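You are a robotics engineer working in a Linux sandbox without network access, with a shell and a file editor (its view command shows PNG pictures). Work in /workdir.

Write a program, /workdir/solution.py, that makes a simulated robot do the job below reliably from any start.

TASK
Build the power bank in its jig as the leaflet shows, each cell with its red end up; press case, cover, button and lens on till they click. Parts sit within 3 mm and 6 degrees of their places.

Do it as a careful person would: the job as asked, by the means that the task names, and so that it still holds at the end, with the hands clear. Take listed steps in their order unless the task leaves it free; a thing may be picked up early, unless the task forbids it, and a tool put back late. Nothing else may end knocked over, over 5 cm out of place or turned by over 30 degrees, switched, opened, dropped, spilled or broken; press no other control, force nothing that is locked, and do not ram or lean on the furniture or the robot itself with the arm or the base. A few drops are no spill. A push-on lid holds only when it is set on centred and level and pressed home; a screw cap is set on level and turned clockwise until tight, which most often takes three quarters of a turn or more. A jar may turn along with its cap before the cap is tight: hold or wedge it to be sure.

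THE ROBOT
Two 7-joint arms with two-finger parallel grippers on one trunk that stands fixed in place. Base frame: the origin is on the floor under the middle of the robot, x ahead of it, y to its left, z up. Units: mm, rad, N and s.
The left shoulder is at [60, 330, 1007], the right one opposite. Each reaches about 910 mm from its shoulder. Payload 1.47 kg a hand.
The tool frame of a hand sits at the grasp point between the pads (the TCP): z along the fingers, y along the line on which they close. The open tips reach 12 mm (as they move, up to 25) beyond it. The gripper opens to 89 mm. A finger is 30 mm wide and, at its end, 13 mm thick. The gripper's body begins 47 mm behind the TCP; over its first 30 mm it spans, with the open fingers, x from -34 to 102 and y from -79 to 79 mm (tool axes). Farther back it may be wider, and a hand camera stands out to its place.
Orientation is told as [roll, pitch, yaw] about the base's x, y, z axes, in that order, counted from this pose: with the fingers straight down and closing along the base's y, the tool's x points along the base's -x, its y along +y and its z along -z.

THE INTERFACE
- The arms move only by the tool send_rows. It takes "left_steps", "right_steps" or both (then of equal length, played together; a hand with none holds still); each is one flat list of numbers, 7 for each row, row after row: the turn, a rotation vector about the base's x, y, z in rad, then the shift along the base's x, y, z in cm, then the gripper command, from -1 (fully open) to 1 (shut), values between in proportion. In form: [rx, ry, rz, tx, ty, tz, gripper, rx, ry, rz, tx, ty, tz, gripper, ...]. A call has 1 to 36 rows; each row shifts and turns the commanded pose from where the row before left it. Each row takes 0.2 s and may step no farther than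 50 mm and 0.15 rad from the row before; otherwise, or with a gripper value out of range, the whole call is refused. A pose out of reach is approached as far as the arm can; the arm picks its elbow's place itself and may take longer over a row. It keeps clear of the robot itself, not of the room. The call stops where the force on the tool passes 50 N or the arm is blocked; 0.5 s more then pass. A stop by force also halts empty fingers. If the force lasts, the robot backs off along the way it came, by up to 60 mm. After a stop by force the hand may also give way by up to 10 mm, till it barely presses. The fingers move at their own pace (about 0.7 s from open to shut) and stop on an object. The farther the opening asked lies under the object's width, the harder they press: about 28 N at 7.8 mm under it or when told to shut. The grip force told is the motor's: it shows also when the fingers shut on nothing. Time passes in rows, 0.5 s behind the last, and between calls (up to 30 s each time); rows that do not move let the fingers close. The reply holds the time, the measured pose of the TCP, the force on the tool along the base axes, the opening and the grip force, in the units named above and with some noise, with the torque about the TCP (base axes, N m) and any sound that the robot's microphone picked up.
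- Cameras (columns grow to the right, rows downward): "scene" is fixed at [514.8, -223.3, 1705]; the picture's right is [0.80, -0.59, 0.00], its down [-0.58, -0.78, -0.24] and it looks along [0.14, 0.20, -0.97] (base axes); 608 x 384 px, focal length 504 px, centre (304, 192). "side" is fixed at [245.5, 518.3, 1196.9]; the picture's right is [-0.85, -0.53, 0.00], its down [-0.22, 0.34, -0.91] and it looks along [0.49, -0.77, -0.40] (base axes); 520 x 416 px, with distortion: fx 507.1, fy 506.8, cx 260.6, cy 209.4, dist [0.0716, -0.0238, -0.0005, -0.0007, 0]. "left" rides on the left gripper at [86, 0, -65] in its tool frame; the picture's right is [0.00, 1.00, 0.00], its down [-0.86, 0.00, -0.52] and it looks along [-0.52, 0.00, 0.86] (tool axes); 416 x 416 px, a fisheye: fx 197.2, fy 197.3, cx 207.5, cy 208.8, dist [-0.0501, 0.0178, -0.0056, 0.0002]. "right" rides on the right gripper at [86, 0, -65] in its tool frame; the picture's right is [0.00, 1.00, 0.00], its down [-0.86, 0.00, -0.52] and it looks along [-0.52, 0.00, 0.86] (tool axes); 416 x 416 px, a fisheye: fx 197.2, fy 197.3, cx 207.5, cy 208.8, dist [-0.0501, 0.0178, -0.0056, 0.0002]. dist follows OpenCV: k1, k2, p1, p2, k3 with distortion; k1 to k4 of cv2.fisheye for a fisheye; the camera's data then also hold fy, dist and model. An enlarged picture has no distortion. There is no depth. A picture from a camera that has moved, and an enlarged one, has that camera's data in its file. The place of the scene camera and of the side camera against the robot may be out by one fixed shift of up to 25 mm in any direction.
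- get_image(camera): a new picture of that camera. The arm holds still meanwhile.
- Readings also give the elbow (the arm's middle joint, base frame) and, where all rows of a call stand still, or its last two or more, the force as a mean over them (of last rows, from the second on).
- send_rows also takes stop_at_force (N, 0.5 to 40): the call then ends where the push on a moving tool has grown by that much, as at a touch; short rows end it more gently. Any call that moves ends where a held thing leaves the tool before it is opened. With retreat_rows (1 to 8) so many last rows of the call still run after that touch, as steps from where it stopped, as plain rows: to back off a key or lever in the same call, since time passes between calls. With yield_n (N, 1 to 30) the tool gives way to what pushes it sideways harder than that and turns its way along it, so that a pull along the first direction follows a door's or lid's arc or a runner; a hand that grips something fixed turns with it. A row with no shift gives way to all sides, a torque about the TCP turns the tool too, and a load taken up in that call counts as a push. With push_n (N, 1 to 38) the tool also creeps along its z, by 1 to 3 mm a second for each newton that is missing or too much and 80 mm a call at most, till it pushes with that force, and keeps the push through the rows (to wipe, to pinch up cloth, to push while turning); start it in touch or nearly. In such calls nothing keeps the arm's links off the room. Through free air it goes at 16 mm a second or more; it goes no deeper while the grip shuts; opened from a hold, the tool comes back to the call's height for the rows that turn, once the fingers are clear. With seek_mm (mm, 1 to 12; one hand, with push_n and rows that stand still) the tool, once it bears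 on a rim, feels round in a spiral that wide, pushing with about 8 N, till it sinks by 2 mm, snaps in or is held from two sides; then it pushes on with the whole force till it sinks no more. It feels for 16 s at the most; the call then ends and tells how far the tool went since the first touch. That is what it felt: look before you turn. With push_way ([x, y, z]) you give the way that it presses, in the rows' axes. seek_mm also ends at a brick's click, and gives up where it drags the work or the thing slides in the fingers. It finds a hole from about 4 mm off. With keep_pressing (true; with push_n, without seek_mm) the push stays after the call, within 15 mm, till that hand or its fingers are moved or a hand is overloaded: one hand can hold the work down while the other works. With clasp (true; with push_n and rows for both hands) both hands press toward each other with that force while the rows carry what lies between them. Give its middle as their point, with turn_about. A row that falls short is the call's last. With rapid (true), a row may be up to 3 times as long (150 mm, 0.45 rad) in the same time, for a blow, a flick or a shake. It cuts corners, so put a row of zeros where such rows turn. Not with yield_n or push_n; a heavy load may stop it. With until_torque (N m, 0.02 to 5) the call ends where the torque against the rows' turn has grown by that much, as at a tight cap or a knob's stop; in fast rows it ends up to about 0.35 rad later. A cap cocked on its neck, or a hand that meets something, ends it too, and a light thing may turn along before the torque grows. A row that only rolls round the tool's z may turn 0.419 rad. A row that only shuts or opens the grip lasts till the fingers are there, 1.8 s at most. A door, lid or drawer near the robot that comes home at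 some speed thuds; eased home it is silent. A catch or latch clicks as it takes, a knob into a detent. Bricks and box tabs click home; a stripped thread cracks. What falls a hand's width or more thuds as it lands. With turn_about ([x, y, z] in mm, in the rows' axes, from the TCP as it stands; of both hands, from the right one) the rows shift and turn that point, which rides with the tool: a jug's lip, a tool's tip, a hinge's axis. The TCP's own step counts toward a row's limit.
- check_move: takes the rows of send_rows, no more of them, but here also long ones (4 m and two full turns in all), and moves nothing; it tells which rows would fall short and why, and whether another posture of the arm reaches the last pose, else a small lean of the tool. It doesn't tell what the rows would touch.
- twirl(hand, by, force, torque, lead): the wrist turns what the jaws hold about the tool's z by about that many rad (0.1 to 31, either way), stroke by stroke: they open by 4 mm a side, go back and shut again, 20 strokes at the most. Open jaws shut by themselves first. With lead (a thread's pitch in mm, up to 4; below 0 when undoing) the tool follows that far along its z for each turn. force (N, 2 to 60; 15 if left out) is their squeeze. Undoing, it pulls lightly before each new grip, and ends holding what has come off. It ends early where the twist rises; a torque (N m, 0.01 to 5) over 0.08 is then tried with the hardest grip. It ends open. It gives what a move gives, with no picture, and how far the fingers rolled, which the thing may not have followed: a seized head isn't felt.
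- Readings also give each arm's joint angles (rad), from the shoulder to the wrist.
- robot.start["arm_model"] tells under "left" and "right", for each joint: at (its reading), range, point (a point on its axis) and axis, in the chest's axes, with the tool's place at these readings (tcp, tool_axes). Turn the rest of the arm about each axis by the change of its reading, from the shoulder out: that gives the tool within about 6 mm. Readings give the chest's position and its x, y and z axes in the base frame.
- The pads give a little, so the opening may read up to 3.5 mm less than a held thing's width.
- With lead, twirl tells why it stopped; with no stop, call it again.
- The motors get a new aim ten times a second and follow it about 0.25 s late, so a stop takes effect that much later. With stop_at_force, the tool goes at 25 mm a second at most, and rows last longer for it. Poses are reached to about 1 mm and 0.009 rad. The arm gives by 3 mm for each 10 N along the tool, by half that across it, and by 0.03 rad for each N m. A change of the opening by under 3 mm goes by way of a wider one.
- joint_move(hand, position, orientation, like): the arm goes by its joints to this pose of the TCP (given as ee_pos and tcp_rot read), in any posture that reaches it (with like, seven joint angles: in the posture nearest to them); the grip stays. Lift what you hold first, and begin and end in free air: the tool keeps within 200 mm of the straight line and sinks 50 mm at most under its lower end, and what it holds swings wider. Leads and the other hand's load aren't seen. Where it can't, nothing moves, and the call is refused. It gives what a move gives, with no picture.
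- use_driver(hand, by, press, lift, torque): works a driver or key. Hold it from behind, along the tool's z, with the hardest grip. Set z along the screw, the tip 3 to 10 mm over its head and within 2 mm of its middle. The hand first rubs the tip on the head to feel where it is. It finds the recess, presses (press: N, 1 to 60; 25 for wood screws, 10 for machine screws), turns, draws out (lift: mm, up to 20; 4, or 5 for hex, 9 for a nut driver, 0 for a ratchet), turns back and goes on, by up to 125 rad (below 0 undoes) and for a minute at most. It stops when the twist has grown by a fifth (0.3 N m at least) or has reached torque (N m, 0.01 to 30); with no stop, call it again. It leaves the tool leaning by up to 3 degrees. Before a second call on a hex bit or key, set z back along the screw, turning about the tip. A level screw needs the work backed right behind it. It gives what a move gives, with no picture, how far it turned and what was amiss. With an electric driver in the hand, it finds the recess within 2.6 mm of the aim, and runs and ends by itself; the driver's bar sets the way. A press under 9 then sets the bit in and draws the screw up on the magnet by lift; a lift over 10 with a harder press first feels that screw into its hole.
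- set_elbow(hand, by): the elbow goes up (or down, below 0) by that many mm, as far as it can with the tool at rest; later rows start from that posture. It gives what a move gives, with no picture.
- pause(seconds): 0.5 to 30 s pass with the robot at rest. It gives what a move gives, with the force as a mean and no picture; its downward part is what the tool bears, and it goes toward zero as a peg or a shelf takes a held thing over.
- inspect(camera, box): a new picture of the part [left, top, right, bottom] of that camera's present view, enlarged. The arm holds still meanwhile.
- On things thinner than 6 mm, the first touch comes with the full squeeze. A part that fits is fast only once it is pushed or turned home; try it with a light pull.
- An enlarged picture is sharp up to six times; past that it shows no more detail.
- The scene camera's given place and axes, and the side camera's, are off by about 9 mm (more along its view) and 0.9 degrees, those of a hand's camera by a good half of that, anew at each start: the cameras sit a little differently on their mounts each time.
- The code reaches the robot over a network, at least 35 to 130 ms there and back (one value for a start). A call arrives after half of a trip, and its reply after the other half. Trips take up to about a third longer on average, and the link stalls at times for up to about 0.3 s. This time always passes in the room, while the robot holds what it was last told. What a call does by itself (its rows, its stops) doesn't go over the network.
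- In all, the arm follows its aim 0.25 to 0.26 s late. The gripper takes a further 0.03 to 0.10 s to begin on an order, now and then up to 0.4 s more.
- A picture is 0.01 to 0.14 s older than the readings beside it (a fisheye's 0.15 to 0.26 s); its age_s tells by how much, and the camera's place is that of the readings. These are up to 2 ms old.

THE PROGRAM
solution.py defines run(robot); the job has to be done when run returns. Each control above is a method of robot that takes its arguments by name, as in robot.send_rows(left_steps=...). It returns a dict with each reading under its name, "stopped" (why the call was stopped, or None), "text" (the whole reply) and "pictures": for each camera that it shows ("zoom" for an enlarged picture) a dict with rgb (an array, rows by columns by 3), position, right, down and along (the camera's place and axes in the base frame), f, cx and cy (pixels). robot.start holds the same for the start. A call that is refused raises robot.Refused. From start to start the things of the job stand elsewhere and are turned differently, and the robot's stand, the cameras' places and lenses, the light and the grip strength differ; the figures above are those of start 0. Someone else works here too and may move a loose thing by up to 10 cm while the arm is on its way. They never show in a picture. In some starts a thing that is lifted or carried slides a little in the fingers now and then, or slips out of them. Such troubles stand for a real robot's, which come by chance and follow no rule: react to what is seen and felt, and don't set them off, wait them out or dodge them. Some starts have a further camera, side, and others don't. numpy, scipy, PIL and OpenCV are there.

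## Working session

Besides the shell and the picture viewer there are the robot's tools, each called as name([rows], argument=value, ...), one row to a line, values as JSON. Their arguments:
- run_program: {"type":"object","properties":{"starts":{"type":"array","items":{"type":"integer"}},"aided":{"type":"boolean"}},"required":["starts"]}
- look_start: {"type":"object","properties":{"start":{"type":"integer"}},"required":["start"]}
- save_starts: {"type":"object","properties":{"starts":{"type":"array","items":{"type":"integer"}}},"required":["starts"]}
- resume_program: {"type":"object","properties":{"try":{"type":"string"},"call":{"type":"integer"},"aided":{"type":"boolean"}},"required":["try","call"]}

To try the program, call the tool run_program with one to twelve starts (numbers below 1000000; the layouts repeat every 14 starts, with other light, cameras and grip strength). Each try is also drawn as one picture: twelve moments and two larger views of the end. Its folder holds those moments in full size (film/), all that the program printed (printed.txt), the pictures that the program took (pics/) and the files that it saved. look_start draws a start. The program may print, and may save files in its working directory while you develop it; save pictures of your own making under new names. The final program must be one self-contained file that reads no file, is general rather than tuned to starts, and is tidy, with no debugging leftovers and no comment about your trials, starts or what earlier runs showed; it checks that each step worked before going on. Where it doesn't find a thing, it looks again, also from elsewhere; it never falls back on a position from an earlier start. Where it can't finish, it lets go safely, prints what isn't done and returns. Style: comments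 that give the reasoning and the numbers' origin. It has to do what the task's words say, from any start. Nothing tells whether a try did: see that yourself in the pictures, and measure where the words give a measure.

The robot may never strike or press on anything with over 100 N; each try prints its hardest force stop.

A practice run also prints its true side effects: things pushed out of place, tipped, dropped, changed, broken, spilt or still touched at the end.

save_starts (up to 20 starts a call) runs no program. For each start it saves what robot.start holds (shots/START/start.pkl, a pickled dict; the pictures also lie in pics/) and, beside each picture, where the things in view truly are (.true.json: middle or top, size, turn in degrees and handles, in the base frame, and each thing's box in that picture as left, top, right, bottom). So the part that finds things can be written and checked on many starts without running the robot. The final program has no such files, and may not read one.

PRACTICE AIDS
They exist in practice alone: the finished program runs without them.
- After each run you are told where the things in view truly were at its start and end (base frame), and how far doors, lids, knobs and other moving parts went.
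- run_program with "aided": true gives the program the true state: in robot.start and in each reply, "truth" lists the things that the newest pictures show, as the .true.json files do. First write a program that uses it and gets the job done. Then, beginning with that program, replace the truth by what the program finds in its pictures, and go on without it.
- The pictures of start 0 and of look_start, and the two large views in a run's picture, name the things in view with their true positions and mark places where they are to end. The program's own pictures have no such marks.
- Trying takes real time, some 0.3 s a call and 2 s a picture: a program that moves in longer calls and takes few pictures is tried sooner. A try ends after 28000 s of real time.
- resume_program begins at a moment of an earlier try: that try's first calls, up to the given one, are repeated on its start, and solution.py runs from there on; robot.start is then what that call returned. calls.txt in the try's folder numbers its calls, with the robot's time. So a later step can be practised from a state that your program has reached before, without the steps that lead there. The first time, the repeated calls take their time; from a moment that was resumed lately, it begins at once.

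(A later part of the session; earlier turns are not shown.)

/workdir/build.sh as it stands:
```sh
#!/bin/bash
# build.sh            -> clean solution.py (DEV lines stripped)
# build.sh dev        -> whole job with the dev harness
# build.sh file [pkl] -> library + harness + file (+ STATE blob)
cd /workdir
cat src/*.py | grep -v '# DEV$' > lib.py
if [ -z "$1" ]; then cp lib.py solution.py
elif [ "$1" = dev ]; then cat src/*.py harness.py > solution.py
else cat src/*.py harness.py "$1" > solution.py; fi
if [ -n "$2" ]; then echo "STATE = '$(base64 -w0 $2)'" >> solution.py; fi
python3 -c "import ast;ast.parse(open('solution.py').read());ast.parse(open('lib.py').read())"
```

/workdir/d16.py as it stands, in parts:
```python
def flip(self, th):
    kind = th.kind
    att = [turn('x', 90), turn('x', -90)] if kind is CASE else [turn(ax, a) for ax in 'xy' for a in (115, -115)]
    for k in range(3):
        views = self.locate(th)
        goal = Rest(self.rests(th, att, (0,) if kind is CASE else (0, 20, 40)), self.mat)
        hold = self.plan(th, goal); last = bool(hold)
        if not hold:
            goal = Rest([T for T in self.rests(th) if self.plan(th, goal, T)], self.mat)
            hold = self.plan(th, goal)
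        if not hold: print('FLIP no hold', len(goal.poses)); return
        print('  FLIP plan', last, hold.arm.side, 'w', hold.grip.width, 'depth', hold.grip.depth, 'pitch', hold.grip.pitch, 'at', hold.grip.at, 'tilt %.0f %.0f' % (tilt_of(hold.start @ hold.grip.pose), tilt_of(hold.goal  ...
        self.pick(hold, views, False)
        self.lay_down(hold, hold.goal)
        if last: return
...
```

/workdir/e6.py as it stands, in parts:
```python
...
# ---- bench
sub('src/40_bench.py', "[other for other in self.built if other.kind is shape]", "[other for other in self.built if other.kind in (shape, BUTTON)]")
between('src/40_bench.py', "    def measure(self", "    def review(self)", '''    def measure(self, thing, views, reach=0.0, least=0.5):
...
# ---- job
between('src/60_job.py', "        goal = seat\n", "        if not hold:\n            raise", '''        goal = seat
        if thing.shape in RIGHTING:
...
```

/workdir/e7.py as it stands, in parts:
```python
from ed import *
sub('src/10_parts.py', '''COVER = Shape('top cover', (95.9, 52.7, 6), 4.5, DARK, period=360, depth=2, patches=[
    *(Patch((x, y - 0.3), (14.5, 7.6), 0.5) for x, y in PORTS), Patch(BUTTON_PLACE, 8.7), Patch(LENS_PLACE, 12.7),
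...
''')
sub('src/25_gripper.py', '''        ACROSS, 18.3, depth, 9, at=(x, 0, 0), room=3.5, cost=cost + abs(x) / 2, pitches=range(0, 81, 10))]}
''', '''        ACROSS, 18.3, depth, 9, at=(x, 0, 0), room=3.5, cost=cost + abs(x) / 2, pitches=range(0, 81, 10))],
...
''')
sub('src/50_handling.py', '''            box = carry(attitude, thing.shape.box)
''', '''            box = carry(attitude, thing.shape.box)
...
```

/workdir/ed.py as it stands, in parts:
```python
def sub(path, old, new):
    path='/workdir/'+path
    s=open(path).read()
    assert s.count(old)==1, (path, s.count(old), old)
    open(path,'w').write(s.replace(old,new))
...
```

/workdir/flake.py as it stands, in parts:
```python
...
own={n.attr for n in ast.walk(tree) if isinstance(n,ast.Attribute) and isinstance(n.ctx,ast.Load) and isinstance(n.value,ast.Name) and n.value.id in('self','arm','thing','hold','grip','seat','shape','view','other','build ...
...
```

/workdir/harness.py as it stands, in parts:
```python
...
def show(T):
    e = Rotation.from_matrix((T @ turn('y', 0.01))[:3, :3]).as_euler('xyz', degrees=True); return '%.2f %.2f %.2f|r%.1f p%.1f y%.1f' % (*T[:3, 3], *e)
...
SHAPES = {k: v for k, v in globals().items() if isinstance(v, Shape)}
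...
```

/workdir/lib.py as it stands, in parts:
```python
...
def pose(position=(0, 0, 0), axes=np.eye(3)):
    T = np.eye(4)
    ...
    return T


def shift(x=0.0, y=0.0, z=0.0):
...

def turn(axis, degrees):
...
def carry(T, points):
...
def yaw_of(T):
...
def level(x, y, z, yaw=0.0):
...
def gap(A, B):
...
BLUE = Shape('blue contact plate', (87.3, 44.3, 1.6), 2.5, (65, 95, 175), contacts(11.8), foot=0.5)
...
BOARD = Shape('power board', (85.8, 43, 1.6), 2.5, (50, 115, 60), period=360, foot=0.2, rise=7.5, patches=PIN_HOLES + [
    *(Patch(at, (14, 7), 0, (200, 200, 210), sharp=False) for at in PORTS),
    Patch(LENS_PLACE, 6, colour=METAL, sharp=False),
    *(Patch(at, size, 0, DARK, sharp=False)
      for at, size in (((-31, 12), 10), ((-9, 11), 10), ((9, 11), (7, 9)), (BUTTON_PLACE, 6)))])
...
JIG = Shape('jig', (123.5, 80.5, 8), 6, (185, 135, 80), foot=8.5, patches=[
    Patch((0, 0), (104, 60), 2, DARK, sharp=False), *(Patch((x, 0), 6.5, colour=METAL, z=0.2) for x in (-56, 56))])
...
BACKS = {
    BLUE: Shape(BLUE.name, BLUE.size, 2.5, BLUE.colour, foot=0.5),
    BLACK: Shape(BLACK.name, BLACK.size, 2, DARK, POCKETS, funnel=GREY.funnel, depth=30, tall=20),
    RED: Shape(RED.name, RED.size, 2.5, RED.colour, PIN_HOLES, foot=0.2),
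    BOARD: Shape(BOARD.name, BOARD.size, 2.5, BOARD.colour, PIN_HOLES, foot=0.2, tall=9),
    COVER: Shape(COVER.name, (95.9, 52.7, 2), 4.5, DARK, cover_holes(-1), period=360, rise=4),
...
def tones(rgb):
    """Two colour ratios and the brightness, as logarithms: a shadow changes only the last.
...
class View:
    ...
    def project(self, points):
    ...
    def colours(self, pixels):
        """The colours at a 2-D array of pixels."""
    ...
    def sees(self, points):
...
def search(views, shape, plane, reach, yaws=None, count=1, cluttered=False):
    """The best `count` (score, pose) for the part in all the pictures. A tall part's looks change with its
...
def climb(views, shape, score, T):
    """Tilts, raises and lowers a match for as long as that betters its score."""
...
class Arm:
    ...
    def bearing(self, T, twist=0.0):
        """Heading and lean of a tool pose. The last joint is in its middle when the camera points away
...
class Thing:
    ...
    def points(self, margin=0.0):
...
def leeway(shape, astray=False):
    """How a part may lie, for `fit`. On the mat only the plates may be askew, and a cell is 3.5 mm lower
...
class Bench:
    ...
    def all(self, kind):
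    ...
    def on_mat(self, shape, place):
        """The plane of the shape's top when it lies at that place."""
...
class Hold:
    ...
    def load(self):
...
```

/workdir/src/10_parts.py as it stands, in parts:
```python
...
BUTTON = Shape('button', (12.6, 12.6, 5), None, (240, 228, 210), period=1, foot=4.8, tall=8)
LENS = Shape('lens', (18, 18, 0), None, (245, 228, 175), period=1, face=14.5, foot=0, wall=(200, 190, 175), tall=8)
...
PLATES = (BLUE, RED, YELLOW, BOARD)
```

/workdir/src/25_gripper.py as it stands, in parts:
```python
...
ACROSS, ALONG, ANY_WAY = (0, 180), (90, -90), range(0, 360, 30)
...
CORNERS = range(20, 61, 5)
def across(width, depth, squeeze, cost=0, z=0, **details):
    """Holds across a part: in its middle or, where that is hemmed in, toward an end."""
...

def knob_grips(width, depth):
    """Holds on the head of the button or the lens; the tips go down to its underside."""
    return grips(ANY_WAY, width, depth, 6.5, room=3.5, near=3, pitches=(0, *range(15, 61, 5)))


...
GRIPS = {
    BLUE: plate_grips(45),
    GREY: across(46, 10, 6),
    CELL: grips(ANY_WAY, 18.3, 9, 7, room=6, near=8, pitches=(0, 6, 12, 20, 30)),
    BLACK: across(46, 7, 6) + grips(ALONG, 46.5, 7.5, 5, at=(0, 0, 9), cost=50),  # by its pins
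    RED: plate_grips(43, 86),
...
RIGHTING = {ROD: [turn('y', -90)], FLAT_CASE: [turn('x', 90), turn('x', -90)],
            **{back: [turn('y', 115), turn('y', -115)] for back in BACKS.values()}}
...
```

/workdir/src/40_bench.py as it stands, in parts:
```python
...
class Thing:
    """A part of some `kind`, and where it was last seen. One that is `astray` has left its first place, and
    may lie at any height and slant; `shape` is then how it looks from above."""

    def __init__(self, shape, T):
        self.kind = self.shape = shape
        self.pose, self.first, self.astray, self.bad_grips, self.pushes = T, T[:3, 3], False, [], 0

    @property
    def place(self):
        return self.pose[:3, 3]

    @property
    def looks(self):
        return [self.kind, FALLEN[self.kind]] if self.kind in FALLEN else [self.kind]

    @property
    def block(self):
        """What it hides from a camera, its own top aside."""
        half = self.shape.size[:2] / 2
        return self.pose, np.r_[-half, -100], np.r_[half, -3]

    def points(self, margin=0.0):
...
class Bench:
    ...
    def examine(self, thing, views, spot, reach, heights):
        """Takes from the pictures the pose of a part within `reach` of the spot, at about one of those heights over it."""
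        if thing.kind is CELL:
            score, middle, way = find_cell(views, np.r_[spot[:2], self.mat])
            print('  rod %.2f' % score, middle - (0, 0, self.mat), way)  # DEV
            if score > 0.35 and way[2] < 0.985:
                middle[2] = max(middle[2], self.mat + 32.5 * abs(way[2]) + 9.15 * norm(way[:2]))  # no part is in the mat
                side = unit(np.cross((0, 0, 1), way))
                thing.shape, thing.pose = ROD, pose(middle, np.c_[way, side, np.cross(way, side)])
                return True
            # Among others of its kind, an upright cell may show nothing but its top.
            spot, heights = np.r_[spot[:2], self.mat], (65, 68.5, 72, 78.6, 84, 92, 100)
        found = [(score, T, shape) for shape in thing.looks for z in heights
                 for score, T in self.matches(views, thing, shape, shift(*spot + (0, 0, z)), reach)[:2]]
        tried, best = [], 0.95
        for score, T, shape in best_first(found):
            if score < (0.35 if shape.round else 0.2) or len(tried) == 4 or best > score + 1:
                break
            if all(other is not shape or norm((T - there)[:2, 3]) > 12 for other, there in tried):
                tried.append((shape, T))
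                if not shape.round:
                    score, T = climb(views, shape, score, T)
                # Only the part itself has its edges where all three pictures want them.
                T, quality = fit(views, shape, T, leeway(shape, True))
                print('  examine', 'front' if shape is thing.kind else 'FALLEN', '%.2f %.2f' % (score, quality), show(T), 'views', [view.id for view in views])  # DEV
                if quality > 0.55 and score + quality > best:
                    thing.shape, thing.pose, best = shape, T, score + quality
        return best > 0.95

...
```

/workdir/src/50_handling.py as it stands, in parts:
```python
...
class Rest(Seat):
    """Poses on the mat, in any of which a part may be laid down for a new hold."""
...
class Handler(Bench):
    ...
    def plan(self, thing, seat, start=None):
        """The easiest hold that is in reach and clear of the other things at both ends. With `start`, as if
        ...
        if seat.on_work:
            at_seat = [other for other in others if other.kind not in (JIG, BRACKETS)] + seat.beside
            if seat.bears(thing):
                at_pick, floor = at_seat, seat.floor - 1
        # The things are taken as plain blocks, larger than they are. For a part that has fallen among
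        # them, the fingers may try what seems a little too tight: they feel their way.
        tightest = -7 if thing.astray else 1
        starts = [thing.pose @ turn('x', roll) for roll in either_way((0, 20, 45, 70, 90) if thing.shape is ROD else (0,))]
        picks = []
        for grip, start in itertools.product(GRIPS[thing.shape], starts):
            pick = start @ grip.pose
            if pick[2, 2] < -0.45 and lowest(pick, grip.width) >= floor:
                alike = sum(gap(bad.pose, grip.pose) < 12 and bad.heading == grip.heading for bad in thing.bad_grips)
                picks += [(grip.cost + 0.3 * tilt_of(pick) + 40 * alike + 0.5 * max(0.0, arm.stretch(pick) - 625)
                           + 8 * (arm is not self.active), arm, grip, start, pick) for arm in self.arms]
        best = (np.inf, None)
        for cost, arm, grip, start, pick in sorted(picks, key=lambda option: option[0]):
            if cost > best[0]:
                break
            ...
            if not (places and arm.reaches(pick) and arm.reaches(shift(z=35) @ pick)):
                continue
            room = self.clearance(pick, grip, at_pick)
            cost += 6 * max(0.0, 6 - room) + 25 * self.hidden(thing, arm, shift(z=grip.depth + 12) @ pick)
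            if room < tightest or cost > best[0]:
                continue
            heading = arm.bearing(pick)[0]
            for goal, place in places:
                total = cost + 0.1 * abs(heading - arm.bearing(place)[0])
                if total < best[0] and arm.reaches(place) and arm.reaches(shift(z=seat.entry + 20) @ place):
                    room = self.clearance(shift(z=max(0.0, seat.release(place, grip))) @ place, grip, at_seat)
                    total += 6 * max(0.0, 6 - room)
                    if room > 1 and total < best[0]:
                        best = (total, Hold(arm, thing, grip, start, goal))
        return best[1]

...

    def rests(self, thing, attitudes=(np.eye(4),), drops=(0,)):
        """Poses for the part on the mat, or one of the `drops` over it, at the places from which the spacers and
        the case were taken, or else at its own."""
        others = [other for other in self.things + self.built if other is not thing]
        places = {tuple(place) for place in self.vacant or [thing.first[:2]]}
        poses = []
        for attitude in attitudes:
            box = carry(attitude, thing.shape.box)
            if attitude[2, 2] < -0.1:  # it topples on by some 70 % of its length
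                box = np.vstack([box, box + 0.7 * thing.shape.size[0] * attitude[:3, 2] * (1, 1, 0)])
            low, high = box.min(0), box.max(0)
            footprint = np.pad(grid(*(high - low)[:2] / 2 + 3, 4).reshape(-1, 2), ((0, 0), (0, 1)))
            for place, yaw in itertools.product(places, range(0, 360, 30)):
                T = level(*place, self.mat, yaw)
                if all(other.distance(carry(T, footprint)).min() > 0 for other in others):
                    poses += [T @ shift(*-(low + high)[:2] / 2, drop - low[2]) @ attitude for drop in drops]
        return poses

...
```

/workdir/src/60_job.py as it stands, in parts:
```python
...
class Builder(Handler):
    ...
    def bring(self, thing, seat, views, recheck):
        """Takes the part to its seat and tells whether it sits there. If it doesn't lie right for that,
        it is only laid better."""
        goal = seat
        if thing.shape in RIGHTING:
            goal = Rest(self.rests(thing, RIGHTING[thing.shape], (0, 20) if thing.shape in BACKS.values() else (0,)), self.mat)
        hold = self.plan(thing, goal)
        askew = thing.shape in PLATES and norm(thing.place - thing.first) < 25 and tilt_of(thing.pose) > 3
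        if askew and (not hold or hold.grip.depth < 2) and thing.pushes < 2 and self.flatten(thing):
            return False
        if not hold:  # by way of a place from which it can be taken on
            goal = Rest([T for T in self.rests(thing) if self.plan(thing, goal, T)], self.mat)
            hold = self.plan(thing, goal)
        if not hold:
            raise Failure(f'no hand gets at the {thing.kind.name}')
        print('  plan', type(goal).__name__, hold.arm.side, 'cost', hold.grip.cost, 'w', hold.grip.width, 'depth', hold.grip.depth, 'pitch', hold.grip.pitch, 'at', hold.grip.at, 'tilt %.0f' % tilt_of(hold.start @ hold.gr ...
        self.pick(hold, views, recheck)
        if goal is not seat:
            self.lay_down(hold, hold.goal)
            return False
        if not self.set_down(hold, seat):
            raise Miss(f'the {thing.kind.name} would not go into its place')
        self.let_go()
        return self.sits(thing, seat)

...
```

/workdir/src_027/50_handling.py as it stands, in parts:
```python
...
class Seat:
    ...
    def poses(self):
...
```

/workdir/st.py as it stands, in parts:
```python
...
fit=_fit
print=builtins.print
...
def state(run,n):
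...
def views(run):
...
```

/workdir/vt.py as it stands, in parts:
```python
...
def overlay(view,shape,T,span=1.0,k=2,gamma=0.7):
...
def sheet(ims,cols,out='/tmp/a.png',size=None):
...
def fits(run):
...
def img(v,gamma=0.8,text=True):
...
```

```bash
cd /workdir && awk '/^== 13/{p=1} p' runs/033_start38/log.txt | cut -c1-175 | grep -v '^  File\|^    ' | head -44; cat > t30.py <<'EOF'
from st import *
ims=[]
for run,ids in (('33.34',[69,70,71]),('33.37',[87,90,91]),('33.38',[int(a) for a in sys.argv[1:4]])):
    V=vt.load(run); ims+=[vt.img(V[i]) for i in ids]
vt.sheet(ims,5)
EOF
python3 t30.py $(awk '/^== 13/{p=1} p' runs/033_start38/log.txt | grep -o 'views \[.*\]' | uniq | sed -n 2p | tr -d 'views[],')
```

```text
== 13 power board  call 423 t 793 view 84
  examine FALLEN 0.89 0.88 644.90 54.84 744.74|r-14.0 p0.7 y151.9 views [84, 85, 86]
  examine FALLEN 0.87 0.99 645.01 54.54 745.23|r-14.8 p0.7 y151.9 views [87, 88, 89]
  plan Rest left cost 55 w 43.0 depth 1.6 pitch 20 at [0. 0. 0.] tilt 25 645.01 54.54 745.23|r-14.8 p0.7 y151.9 -> 656.09 60.15 746.33|r0.0 p0.0 y150.0
a finger landed before it got round the power board; trying again
  examine FALLEN 0.90 0.91 644.94 54.60 744.72|r-14.3 p0.7 y151.9 views [90, 91, 92]
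  examine FALLEN 0.88 0.94 644.96 54.72 744.27|r-14.0 p0.9 y151.8 views [93, 94, 95]
  plan Rest right cost 81 w 43.0 depth 1.6 pitch -20 at [-26.   0.   0.] tilt 23 644.96 54.72 744.27|r-14.0 p0.9 y151.8 -> 578.35 -289.71 746.33|r0.0 p0.0 y150.0
  closed 39.7 0.3 [ 0.8 -1.1  1. ] off [ 0.28 -0.07  2.49]
the fingers did not get the power board; trying again
  examine FALLEN 0.89 0.88 644.41 54.41 744.45|r-14.2 p0.7 y151.4 views [96, 97, 98]
  examine FALLEN 0.88 0.93 644.44 54.13 745.16|r-15.3 p0.7 y151.3 views [99, 100, 101]
  plan Rest right cost 81 w 43.0 depth 1.6 pitch -20 at [-26.   0.   0.] tilt 26 644.44 54.13 745.16|r-15.3 p0.7 y151.3 -> 656.09 60.15 746.33|r0.0 p0.0 y150.0
a finger landed before it got round the power board; trying again
  examine FALLEN 0.91 0.94 644.67 54.39 745.06|r-14.5 p1.1 y151.2 views [102, 103, 104]
  examine FALLEN 0.90 0.91 644.36 54.20 745.34|r-15.4 p0.9 y151.3 views [105, 106, 107]
  plan Rest left cost 81 w 43.0 depth 1.6 pitch 20 at [-26.   0.   0.] tilt 26 644.36 54.20 745.34|r-15.4 p0.9 y151.3 -> 656.09 60.15 746.33|r0.0 p0.0 y150.0
  closed 39.1 0.1 [0.  0.2 0.4] off [ 0.54 -0.47  1.16]
the fingers did not get the power board; trying again
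  examine FALLEN 0.89 0.89 644.72 54.82 744.33|r-13.9 p0.7 y152.0 views [108, 109, 110]
  examine FALLEN 0.87 0.97 644.83 54.75 744.80|r-14.2 p0.9 y152.1 views [111, 112, 113]
  plan Rest right cost 55 w 43.0 depth 1.6 pitch 20 at [0. 0. 0.] tilt 24 644.83 54.75 744.80|r-14.2 p0.9 y152.1 -> 656.09 60.15 746.33|r0.0 p0.0 y120.0
a finger landed before it got round the power board; trying again
  examine FALLEN 0.90 0.92 644.78 54.81 744.59|r-14.0 p0.7 y152.0 views [114, 115, 116]
  examine FALLEN 0.88 0.98 644.75 54.72 745.10|r-14.4 p1.0 y152.1 views [117, 118, 119]
  plan Rest left cost 55 w 43.0 depth 1.6 pitch 20 at [0. 0. 0.] tilt 25 644.75 54.72 745.10|r-14.4 p1.0 y152.1 -> 656.09 60.15 746.33|r0.0 p0.0 y150.0
a finger landed before it got round the power board; trying again
  examine FALLEN 0.89 0.92 644.87 54.69 744.90|r-14.0 p0.8 y152.0 views [120, 121, 122]
  examine FALLEN 0.88 1.00 644.74 54.63 744.97|r-14.3 p0.8 y152.0 views [123, 124, 125]
  plan Rest left cost 90 w 43.0 depth 1.6 pitch 55 at [0. 0. 0.] tilt 57 644.74 54.63 744.97|r-14.3 p0.8 y152.0 -> 656.09 60.15 746.33|r0.0 p0.0 y150.0
a finger landed before it got round the power board; trying again
  examine FALLEN 0.89 0.92 644.98 54.77 745.12|r-14.3 p0.8 y152.0 views [126, 127, 128]
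  examine FALLEN 0.88 1.00 644.79 54.79 745.34|r-14.5 p0.9 y152.0 views [129, 130, 131]
  plan Rest right cost 116 w 43.0 depth 1.6 pitch 55 at [26.  0.  0.] tilt 57 644.79 54.79 745.34|r-14.5 p0.9 y152.0 -> 566.78 -269.67 796.21|r180.0 p-65.0 y-60.0
a finger landed before it got round the power board; trying again
  examine FALLEN 0.89 0.86 644.91 54.90 744.59|r-14.0 p0.7 y152.0 views [132, 133, 134]
  examine FALLEN 0.89 1.00 644.71 54.74 745.05|r-14.3 p0.8 y152.1 views [135, 136, 137]
  plan Rest right cost 55 w 43.0 depth 1.6 pitch -20 at [0. 0. 0.] tilt 25 644.71 54.74 745.05|r-14.3 p0.8 y152.1 -> 656.09 60.15 746.33|r0.0 p0.0 y150.0
  closed 39.7 0.5 [ 0.8 -0.2  0.3] off [-0.47 -0.87  1.25]
the fingers did not get the power board; trying again
  examine FALLEN 0.90 0.91 644.91 55.14 744.59|r-14.1 p0.7 y151.9 views [138, 139, 140]
  examine FALLEN 0.88 0.83 644.79 55.01 744.86|r-14.9 p1.6 y151.6 views [141, 142, 143]
  plan Rest right cost 81 w 43.0 depth 1.6 pitch -20 at [-26.   0.   0.] tilt 26 644.79 55.01 744.86|r-14.9 p1.6 y151.6 -> 656.09 60.15 746.33|r0.0 p0.0 y150.0
  closed 41.4 2.7 [-0.9 -0.1  0. ] off [-0.21 -0.55  1.  ]
```

View /tmp/a.png

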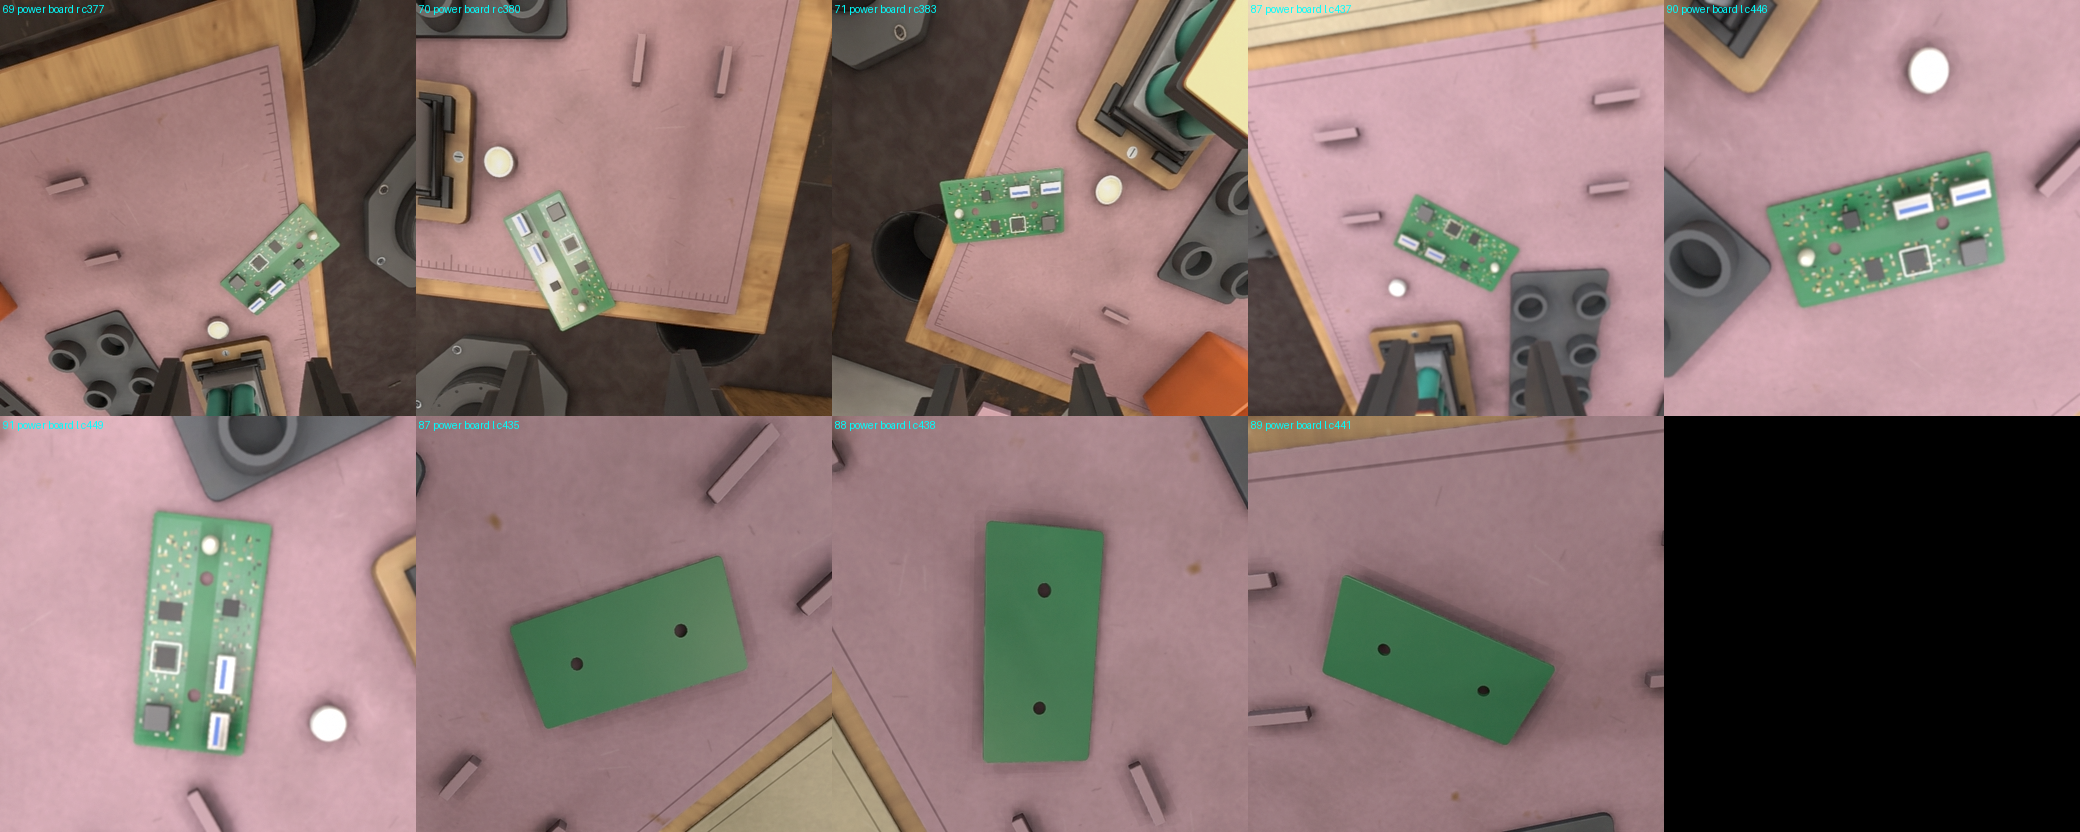

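```bash
cd /workdir && cat > t31.py <<'EOF'
from st import *
import time
V=views('33.34'); vs=[V[i] for i in (69,70,71)]
T=level(533.3,-242.04,738.55,-147.3)
ims=[]
for v in vs:
    print(fit([v],BOARD,T,(1,1,.5,.5,.5,1))[1])
    im=vt.overlay(v,BOARD,T,1.0,k=4); c=v.project(T[:3,3])*4; ims.append(im.crop((c[0]-300,c[1]-300,c[0]+300,c[1]+300)))
vt.sheet(ims,3)
for run,ids,P in (('33.38',(84,85,86),(644.9,54.8,744.7)),('33.38',(87,88,89),(644.9,54.8,744.7)),('33.36',(21,22,23),(559.3,61.3,744.7))):
    V=views(run); vs=[V[i] for i in ids]
    k=BLUE if run=='33.36' else BOARD
    for sh in (k,BACKS[k]):
        s,T=search(vs,sh,shift(*P),10,cluttered=True)[0]; s,T=climb(vs,sh,s,T); print(run,sh is k,'%.2f'%s,'%.2f'%fit(vs,sh,T,leeway(sh,True))[1])
EOF
python3 t31.py
```

```text
0.0625
0.13020833333333334
0.9739583333333334
33.38 True 0.67 0.88
33.38 False 0.89 0.88
33.38 True 0.67 0.99
33.38 False 0.88 0.99
33.36 True 0.45 0.48
33.36 False 0.87 1.00
```

View /tmp/a.png

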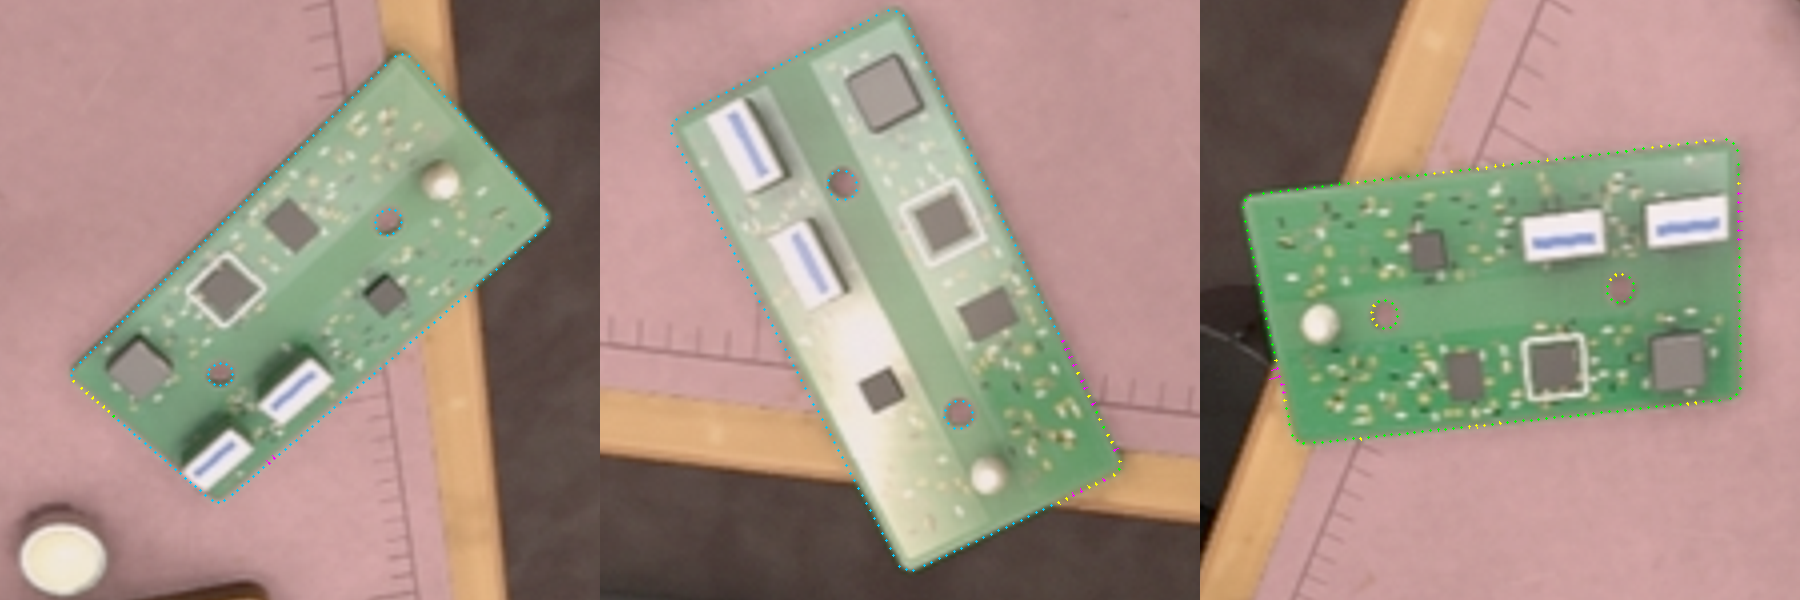

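```bash
cd /workdir && cat > t32.py <<'EOF'
from st import *
import collections
R=collections.defaultdict(list)
for run in ['33.34','33.35','33.36','33.37','33.38','33.39','32.19','32.20','32.22','32.26']:
    V=views(run); seen=set()
    for f in vt.fits(run):
        if f['q']<0.6 or f['shape'].startswith('BACK') or f['shape']=='FLAT_CASE': continue
        sh=SHAPES[f['shape']]
        for i in f['views']:
            if (i,f['shape']) in seen or i<17: continue
            seen.add((i,f['shape'])); v=V[i]; P=carry(f['T'],sh.face); ok=v.sees(P)
            if ok.sum()<15: continue
            t=np.median(tones(v.colours(v.project(P[ok])[None])[0]),0); w=tones(sh.colour)
            R[f['shape']].append((t[:2]@w[:2]/(w[:2]@w[:2]), t[2]-w[2], fit([v],sh,f['T'],(.3,.3,.3,.3,.3,.3))[1]))
for k,a in R.items():
    a=np.array(a); print('%-7s n=%3d'%(k,len(a)),'pale',np.percentile(a[:,0],[0,10,50,100]),'light',np.percentile(a[:,1],[0,50,100]),'q',np.percentile(a[:,2],[0,5,20,50]))
EOF
time python3 t32.py
```

```text
JIG     n= 20 pale [0.58 0.6  0.68 0.82] light [-0.24 -0.01  0.19] q [0.63 0.64 0.76 0.95]
BLUE    n= 54 pale [0.39 0.45 0.77 0.95] light [-0.45  0.09  0.48] q [0.91 0.96 0.99 1.  ]
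GREY    n= 46 pale [0.54 0.73 0.87 1.07] light [-0.49 -0.03  0.2 ] q [0.72 0.82 0.89 0.98]
BLACK   n= 58 pale [0.35 0.59 0.77 1.  ] light [-0.34  0.09  0.48] q [0.64 0.77 0.89 0.99]
RED     n= 52 pale [0.54 0.63 0.73 0.95] light [-0.38  0.15  0.53] q [0.89 0.97 1.   1.  ]
YELLOW  n= 30 pale [0.41 0.51 0.78 0.87] light [-0.42  0.07  0.31] q [0.86 0.94 0.98 1.  ]
BOARD   n= 49 pale [0.3  0.33 0.54 0.81] light [-0.26  0.25  0.53] q [0.28 0.54 0.85 0.97]
CASE    n= 38 pale [0.6  0.65 0.7  0.83] light [-0.13  0.17  0.42] q [0.66 0.84 0.87 0.99]
COVER   n= 55 pale [0.35 0.55 0.75 1.16] light [-0.29  0.03  0.36] q [0.57 0.64 0.78 0.88]
BUTTON  n= 23 pale [0.09 0.74 1.04 1.4 ] light [-1.05 -0.02  0.11] q [0.78 0.79 0.91 1.  ]
LENS    n= 23 pale [0.46 0.64 0.9  1.09] light [-1.05 -0.    0.12] q [0.67 0.69 0.9  1.  ]
CELL    n=135 pale [0.7  0.82 0.98 1.07] light [-0.88 -0.32  0.22] q [1. 1. 1. 1.]
real	1m16.446s
user	1m10.004s
sys	0m5.412s
```

```bash
cd /workdir && cat > t33.py <<'EOF'
from st import *
def setcol(c):
    for sh in (BOARD,BACKS[BOARD]): sh.colour=c; sh.wall=0.75*np.array(c)
cases=[('33.34',(69,70,71),(533.3,-242,738.5)),('33.35',(111,112,113),(550.7,-253.8,738)),('33.37',(87,88,89),(638.2,9.5,739)),('33.37',(80,81,82),(668.7,54,739)),('33.38',(84,85,86),(644.9,54.8,744.7))]
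VV={r:views(r) for r in ['33.34','33.35','33.36','33.37','33.38','33.39']}
for c in ((50,115,60),(75,130,85),(88,138,97)):
    setcol(c); print(c)
    for run,ids,P in cases:
        vs=[VV[run][i] for i in ids]; o=[]
        for sh in (BOARD,BACKS[BOARD]):
            s,T=search(vs,sh,shift(*P),10,cluttered=True)[0]; s,T=climb(vs,sh,s,T); o.append('%.2f/%.2f y%.0f'%(s,fit(vs,sh,T,leeway(sh,True))[1],yaw_of(T)))
        print('  ',run,o)
    o=[]
    for run,V in VV.items():
        b=state(run,0); th=b.all(BOARD)[0]
        for v in V[16:20]:
            if v.tag=='' and v.sees(th.points()).all() and gap(v.camera,th.pose)>270:
                f=search([v],BOARD,b.on_mat(BOARD,b.middle),230,count=2); q=fit([v],BOARD,f[0][1],leeway(BOARD))[1]
                o.append('%.2f/%.2f/%.0f (%.2f)'%(f[0][0],q,gap(f[0][1],th.pose),f[1][0]))
    print('  first',o)
EOF
time python3 t33.py
```

```text
(50, 115, 60)
   33.34 ['0.61/0.37 y-146', '0.61/0.37 y34']
   33.35 ['0.67/0.41 y-162', '0.65/0.41 y18']
   33.37 ['0.76/0.63 y-34', '0.72/0.63 y146']
   33.37 ['0.77/0.72 y-60', '0.74/0.73 y120']
   33.38 ['0.67/0.88 y-30', '0.89/0.88 y150']
  first ['0.71/0.81/6 (0.42)', '0.74/0.90/5 (0.36)', '0.81/0.67/4 (0.35)', '0.41/0.00/4 (0.30)', '0.73/0.27/3 (0.37)', '0.41/0.00/2 (0.29)']
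(75, 130, 85)
   33.34 ['0.66/0.71 y-146', '0.64/0.71 y34']
   33.35 ['0.71/0.76 y-162', '0.70/0.76 y18']
   33.37 ['0.80/0.89 y-34', '0.76/0.89 y146']
   33.37 ['0.82/0.93 y-60', '0.79/0.93 y120']
   33.38 ['0.70/0.85 y-30', '0.91/0.85 y150']
  first ['0.77/0.79/6 (0.44)', '0.82/0.82/5 (0.37)', '0.89/0.93/4 (0.36)', '0.52/0.92/4 (0.35)', '0.83/0.71/3 (0.39)', '0.52/0.88/2 (0.31)']
(88, 138, 97)
   33.34 ['0.67/0.71 y-146', '0.66/0.71 y34']
   33.35 ['0.73/0.74 y-162', '0.71/0.75 y22']
   33.37 ['0.80/0.89 y-34', '0.77/0.89 y143']
   33.37 ['0.82/0.92 y-60', '0.80/0.92 y120']
   33.38 ['0.71/0.85 y-30', '0.91/0.85 y150']
  first ['0.77/0.81/6 (0.43)', '0.83/0.80/5 (0.36)', '0.89/0.93/4 (0.38)', '0.56/0.91/4 (0.37)', '0.84/0.89/3 (0.39)', '0.56/0.88/2 (0.37)']
real	7m3.336s
user	6m52.600s
sys	0m10.166s
```

```bash
cd /workdir && cat > t34.py <<'EOF'
from st import *
for run in ['33.34','33.35','33.36','33.37','33.38','33.39','32.19','32.20','32.22','32.26']:
    V=views(run); o=[]
    for f in vt.fits(run):
        if f['shape']!='JIG' or f['q']<0.3: continue
        r=[]
        for c in ((185,135,80),(178,139,93)):
            JIG.colour=c; JIG.wall=0.75*np.array(c); r.append(fit([V[i] for i in f['views']],JIG,f['guess'],f['leeway'],**f['kw']))
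        o.append('v%d %.2f>%.2f d%.2f'%(f['views'][0],r[0][1],r[1][1],gap(r[0][0],r[1][0])))
    print(run,o)
EOF
time python3 t34.py; grep -h 'in hand\|check' runs/033_start3[4579]/log.txt | awk '/in hand/{print $4}' | sort -n | head -12 | tr '\n' ' '
```

```text
33.34 ['v17 0.65>0.65 d0.00', 'v17 0.41>0.41 d0.00', 'v18 0.99>0.99 d0.00']
33.35 ['v17 0.64>0.64 d0.00', 'v17 0.65>0.65 d0.01', 'v18 1.00>1.00 d0.00']
33.36 ['v17 0.84>0.84 d0.00', 'v17 0.66>0.66 d0.03', 'v18 0.99>0.99 d0.00']
33.37 ['v18 0.82>0.82 d0.00', 'v18 0.71>0.71 d0.00', 'v22 0.99>0.99 d0.00']
33.38 ['v18 0.76>0.76 d0.00', 'v26 0.97>0.97 d0.00']
33.39 ['v18 0.83>0.83 d0.00', 'v18 0.49>0.49 d0.11', 'v22 1.00>1.00 d0.00']
32.19 ['v17 0.80>0.80 d0.00', 'v17 0.64>0.64 d0.01', 'v21 1.00>1.00 d0.00']
32.20 ['v17 0.73>0.73 d0.00', 'v17 0.49>0.49 d0.88', 'v18 0.99>0.99 d0.00']
32.22 ['v17 0.72>0.72 d0.00', 'v17 0.39>0.25 d2.83', 'v21 0.99>0.99 d0.00']
32.26 ['v17 0.92>0.92 d0.00', 'v17 0.34>0.34 d0.05', 'v21 0.99>0.99 d0.00']
0.74 0.84 0.86 0.86 0.86 0.88 0.88 0.89 0.90 0.91 0.93 0.93 
real	0m14.521s
user	0m10.455s
sys	0m3.707s
```

```bash
cd /workdir && cat > e8.py <<'EOF'
from ed import *
sub('src/10_parts.py', "(50, 115, 60)", "(85, 136, 94)")
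sub('src/25_gripper.py', '''def knob_grips(''', '''def level_grips(shape, T):
    """Holds with level fingers on a plate that lies rolled. Fingers rolled with it would land beside its low edge."""
    roll, width = np.arcsin(T[2, 1]), shape.size[1]
    face = turn('x', -np.degrees(roll)) @ shift(z=-width / 2 * abs(np.sin(roll)))
    return across(width * np.cos(roll) + 0.4, 1.6, 3.2, 30, room=3.5, pitches=CORNERS, face=face)


def knob_grips(''')
sub('src/50_handling.py', '''        picks = []
        for grip, start in itertools.product(GRIPS[thing.shape], starts):
''', '''        options, picks = GRIPS[thing.shape], []
        if thing.rolled:  # a level hold leaves a finger far under the plate, so it only serves to lay it down
            options = [grip for grip in options if grip.depth > 2 or grip.heading in ALONG]
            options += [] if seat.on_work else level_grips(thing.shape, thing.pose)
        for grip, start in itertools.product(options, starts):
''')
sub('src/50_handling.py', '''                total = cost + 0.1 * abs(heading - arm.bearing(place)[0])
''', '''                total = cost + 0.1 * abs(heading - arm.bearing(place)[0]) + (goal - seat.poses[0])[2, 3]
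''')
sub('src/40_bench.py', '''    @property
    def block(self):''', '''    @property
    def rolled(self):
        """Whether it is a plate with one long edge more than 6 degrees under the other."""
        return self.shape.height < 2 and abs(self.pose[2, 1]) > 0.1

    @property
    def block(self):''')
sub('src/40_bench.py', '''                if quality > 0.55 and score + quality > best:
                    thing.shape, thing.pose, best = shape, T, score + quality
''', '''                score += quality - 0.1 * (shape is not thing.kind)  # a plain back fits a busy front nearly as well
                if quality > 0.55 and score > best:
                    thing.shape, thing.pose, best = shape, T, score
''')
sub('src/60_job.py', '''            goal = Rest(self.rests(thing, RIGHTING[thing.shape], (0, 20) if thing.shape in BACKS.values() else (0,)), self.mat)
        hold = self.plan(thing, goal)
        askew = thing.shape in PLATES and norm''', '''            goal = Rest(self.rests(thing, RIGHTING[thing.shape]), self.mat)
        # A plate that has foiled three holds where it fell is first laid flat.
        hold = None if thing.rolled and goal is seat and len(thing.bad_grips) >= 3 else self.plan(thing, goal)
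        askew = thing.kind in PLATES and norm''')
sub('src/50_handling.py', '''    def rests(self, thing, attitudes=(np.eye(4),), drops=(0,)):
        """Poses for the part on the mat, or one of the `drops` over it, at the places from which the spacers and
        the case were taken, or else at its own."""''', '''    def rests(self, thing, attitudes=(np.eye(4),)):
        """Poses for the part on the mat, at the places from which the spacers and the case were taken, or else at its own."""''')
sub('src/50_handling.py', '''            box = carry(attitude, thing.shape.box)
            if attitude[2, 2] < -0.1:  # it topples on by some 70 % of its length
                box = np.vstack([box, box + 0.7 * thing.shape.size[0] * attitude[:3, 2] * (1, 1, 0)])
''', '''            box, drops = carry(attitude, thing.shape.box), (0,)
            if attitude[2, 2] < -0.1:  # it topples on by some 70 % of its length, and the hand's camera needs room under it
                box = np.vstack([box, box + 0.7 * thing.shape.size[0] * attitude[:3, 2] * (1, 1, 0)])
                drops = (0, 15, 30, 45, 55)
''')
EOF
python3 e8.py && sed -i 's/self.rests(th, att, (0,) if kind is CASE else (0, 20, 40))/self.rests(th, att)/; s/plans = \[.*/plans = [(0, 11, 16), (13, 16, 17), (0, 13, 17)]/; s/% 4\]/% 3]/' d16.py && ./build.sh d16.py && python3 flake.py | grep -v 'unused local' && cat > t35.py <<'EOF'
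from st import *
import time
def desc(h):
    return None if not h else (h.arm.side,'w%.1f d%.1f p%d'%(h.grip.width,h.grip.depth,h.grip.pitch),h.grip.at,show(h.goal))
for run,n,kind,T in (('33.38',13,BOARD,level(644.9,54.8,744.7,151.9)@turn('x',-14)),('33.36',0,BLUE,level(559.3,61.3,744.7,86.5)@turn('x',-14.9)),('33.39',16,BUTTON,level(570,-300,742.6)),('33.39',17,LENS,level(570,-300,742.6)),('33.39',17,LENS,level(606,-218,742.6))):
    b=state(run,n); th=b.all(kind)[0]; th.shape,th.pose,th.astray=BACKS[kind],T,True
    t=time.time(); goal=Rest(b.rests(th,RIGHTING[th.shape]),b.mat); h=b.plan(th,goal); print(run,kind.name,len(goal.poses),desc(h),'%.1fs'%(time.time()-t))
    if not h:
        goal=Rest([T for T in b.rests(th) if b.plan(th,goal,T)],b.mat); print('   via',len(goal.poses),desc(b.plan(th,goal)) if goal.poses else None,'%.1fs'%(time.time()-t))
EOF
python3 t35.py
```

```text
unused globals {'run'}
unused methods ['spectrum', 'scores', 'look', 'correlate', 'misses']
unused attrs {'pitch'}
unknown attrs set()
long lines [(445, 134), (1115, 132), (1418, 131)]
33.38 power board 240 ('right', 'w42.1 d1.6 p60', array([0., 0., 0.]), '566.78 -269.67 806.21|r180.0 p-65.0 y-60.0') 4.8s
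33.36 blue contact plate 120 ('left', 'w43.2 d1.6 p60', array([0., 0., 0.]), '577.38 84.74 806.92|r-180.0 p-65.0 y-120.0') 4.5s
33.39 button 360 None 9.5s
   via 0 None 318.5s
33.39 lens 360 ('right', 'w18.0 d4.6 p60', array([0., 0., 0.]), '562.42 -301.56 801.93|r180.0 p65.0 y120.0') 7.9s
33.39 lens 360 ('right', 'w18.0 d4.6 p60', array([0., 0., 0.]), '562.42 -301.56 801.93|r180.0 p65.0 y120.0') 6.0s
```

```bash
cd /workdir && sed -i 's/drops = (0, 15, 30, 45, 55)/drops = range(0, 61, 15)/' src/50_handling.py && ./build.sh d16.py && sed -i 's/^    if not h:/    if 0:/' t35.py && python3 t35.py
```

```text
33.38 power board 240 ('right', 'w42.1 d1.6 p60', array([0., 0., 0.]), '566.78 -269.67 806.21|r180.0 p-65.0 y-60.0') 5.8s
33.36 blue contact plate 120 ('left', 'w43.2 d1.6 p60', array([0., 0., 0.]), '577.38 84.74 806.92|r-180.0 p-65.0 y-120.0') 4.9s
33.39 button 360 ('right', 'w12.8 d4.6 p60', array([0., 0., 0.]), '563.28 -303.04 804.48|r180.0 p65.0 y120.0') 10.3s
33.39 lens 360 ('right', 'w18.0 d4.6 p60', array([0., 0., 0.]), '562.42 -301.56 806.93|r180.0 p65.0 y120.0') 9.3s
33.39 lens 360 ('right', 'w18.0 d4.6 p60', array([0., 0., 0.]), '562.42 -301.56 806.93|r180.0 p65.0 y120.0') 5.8s
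```

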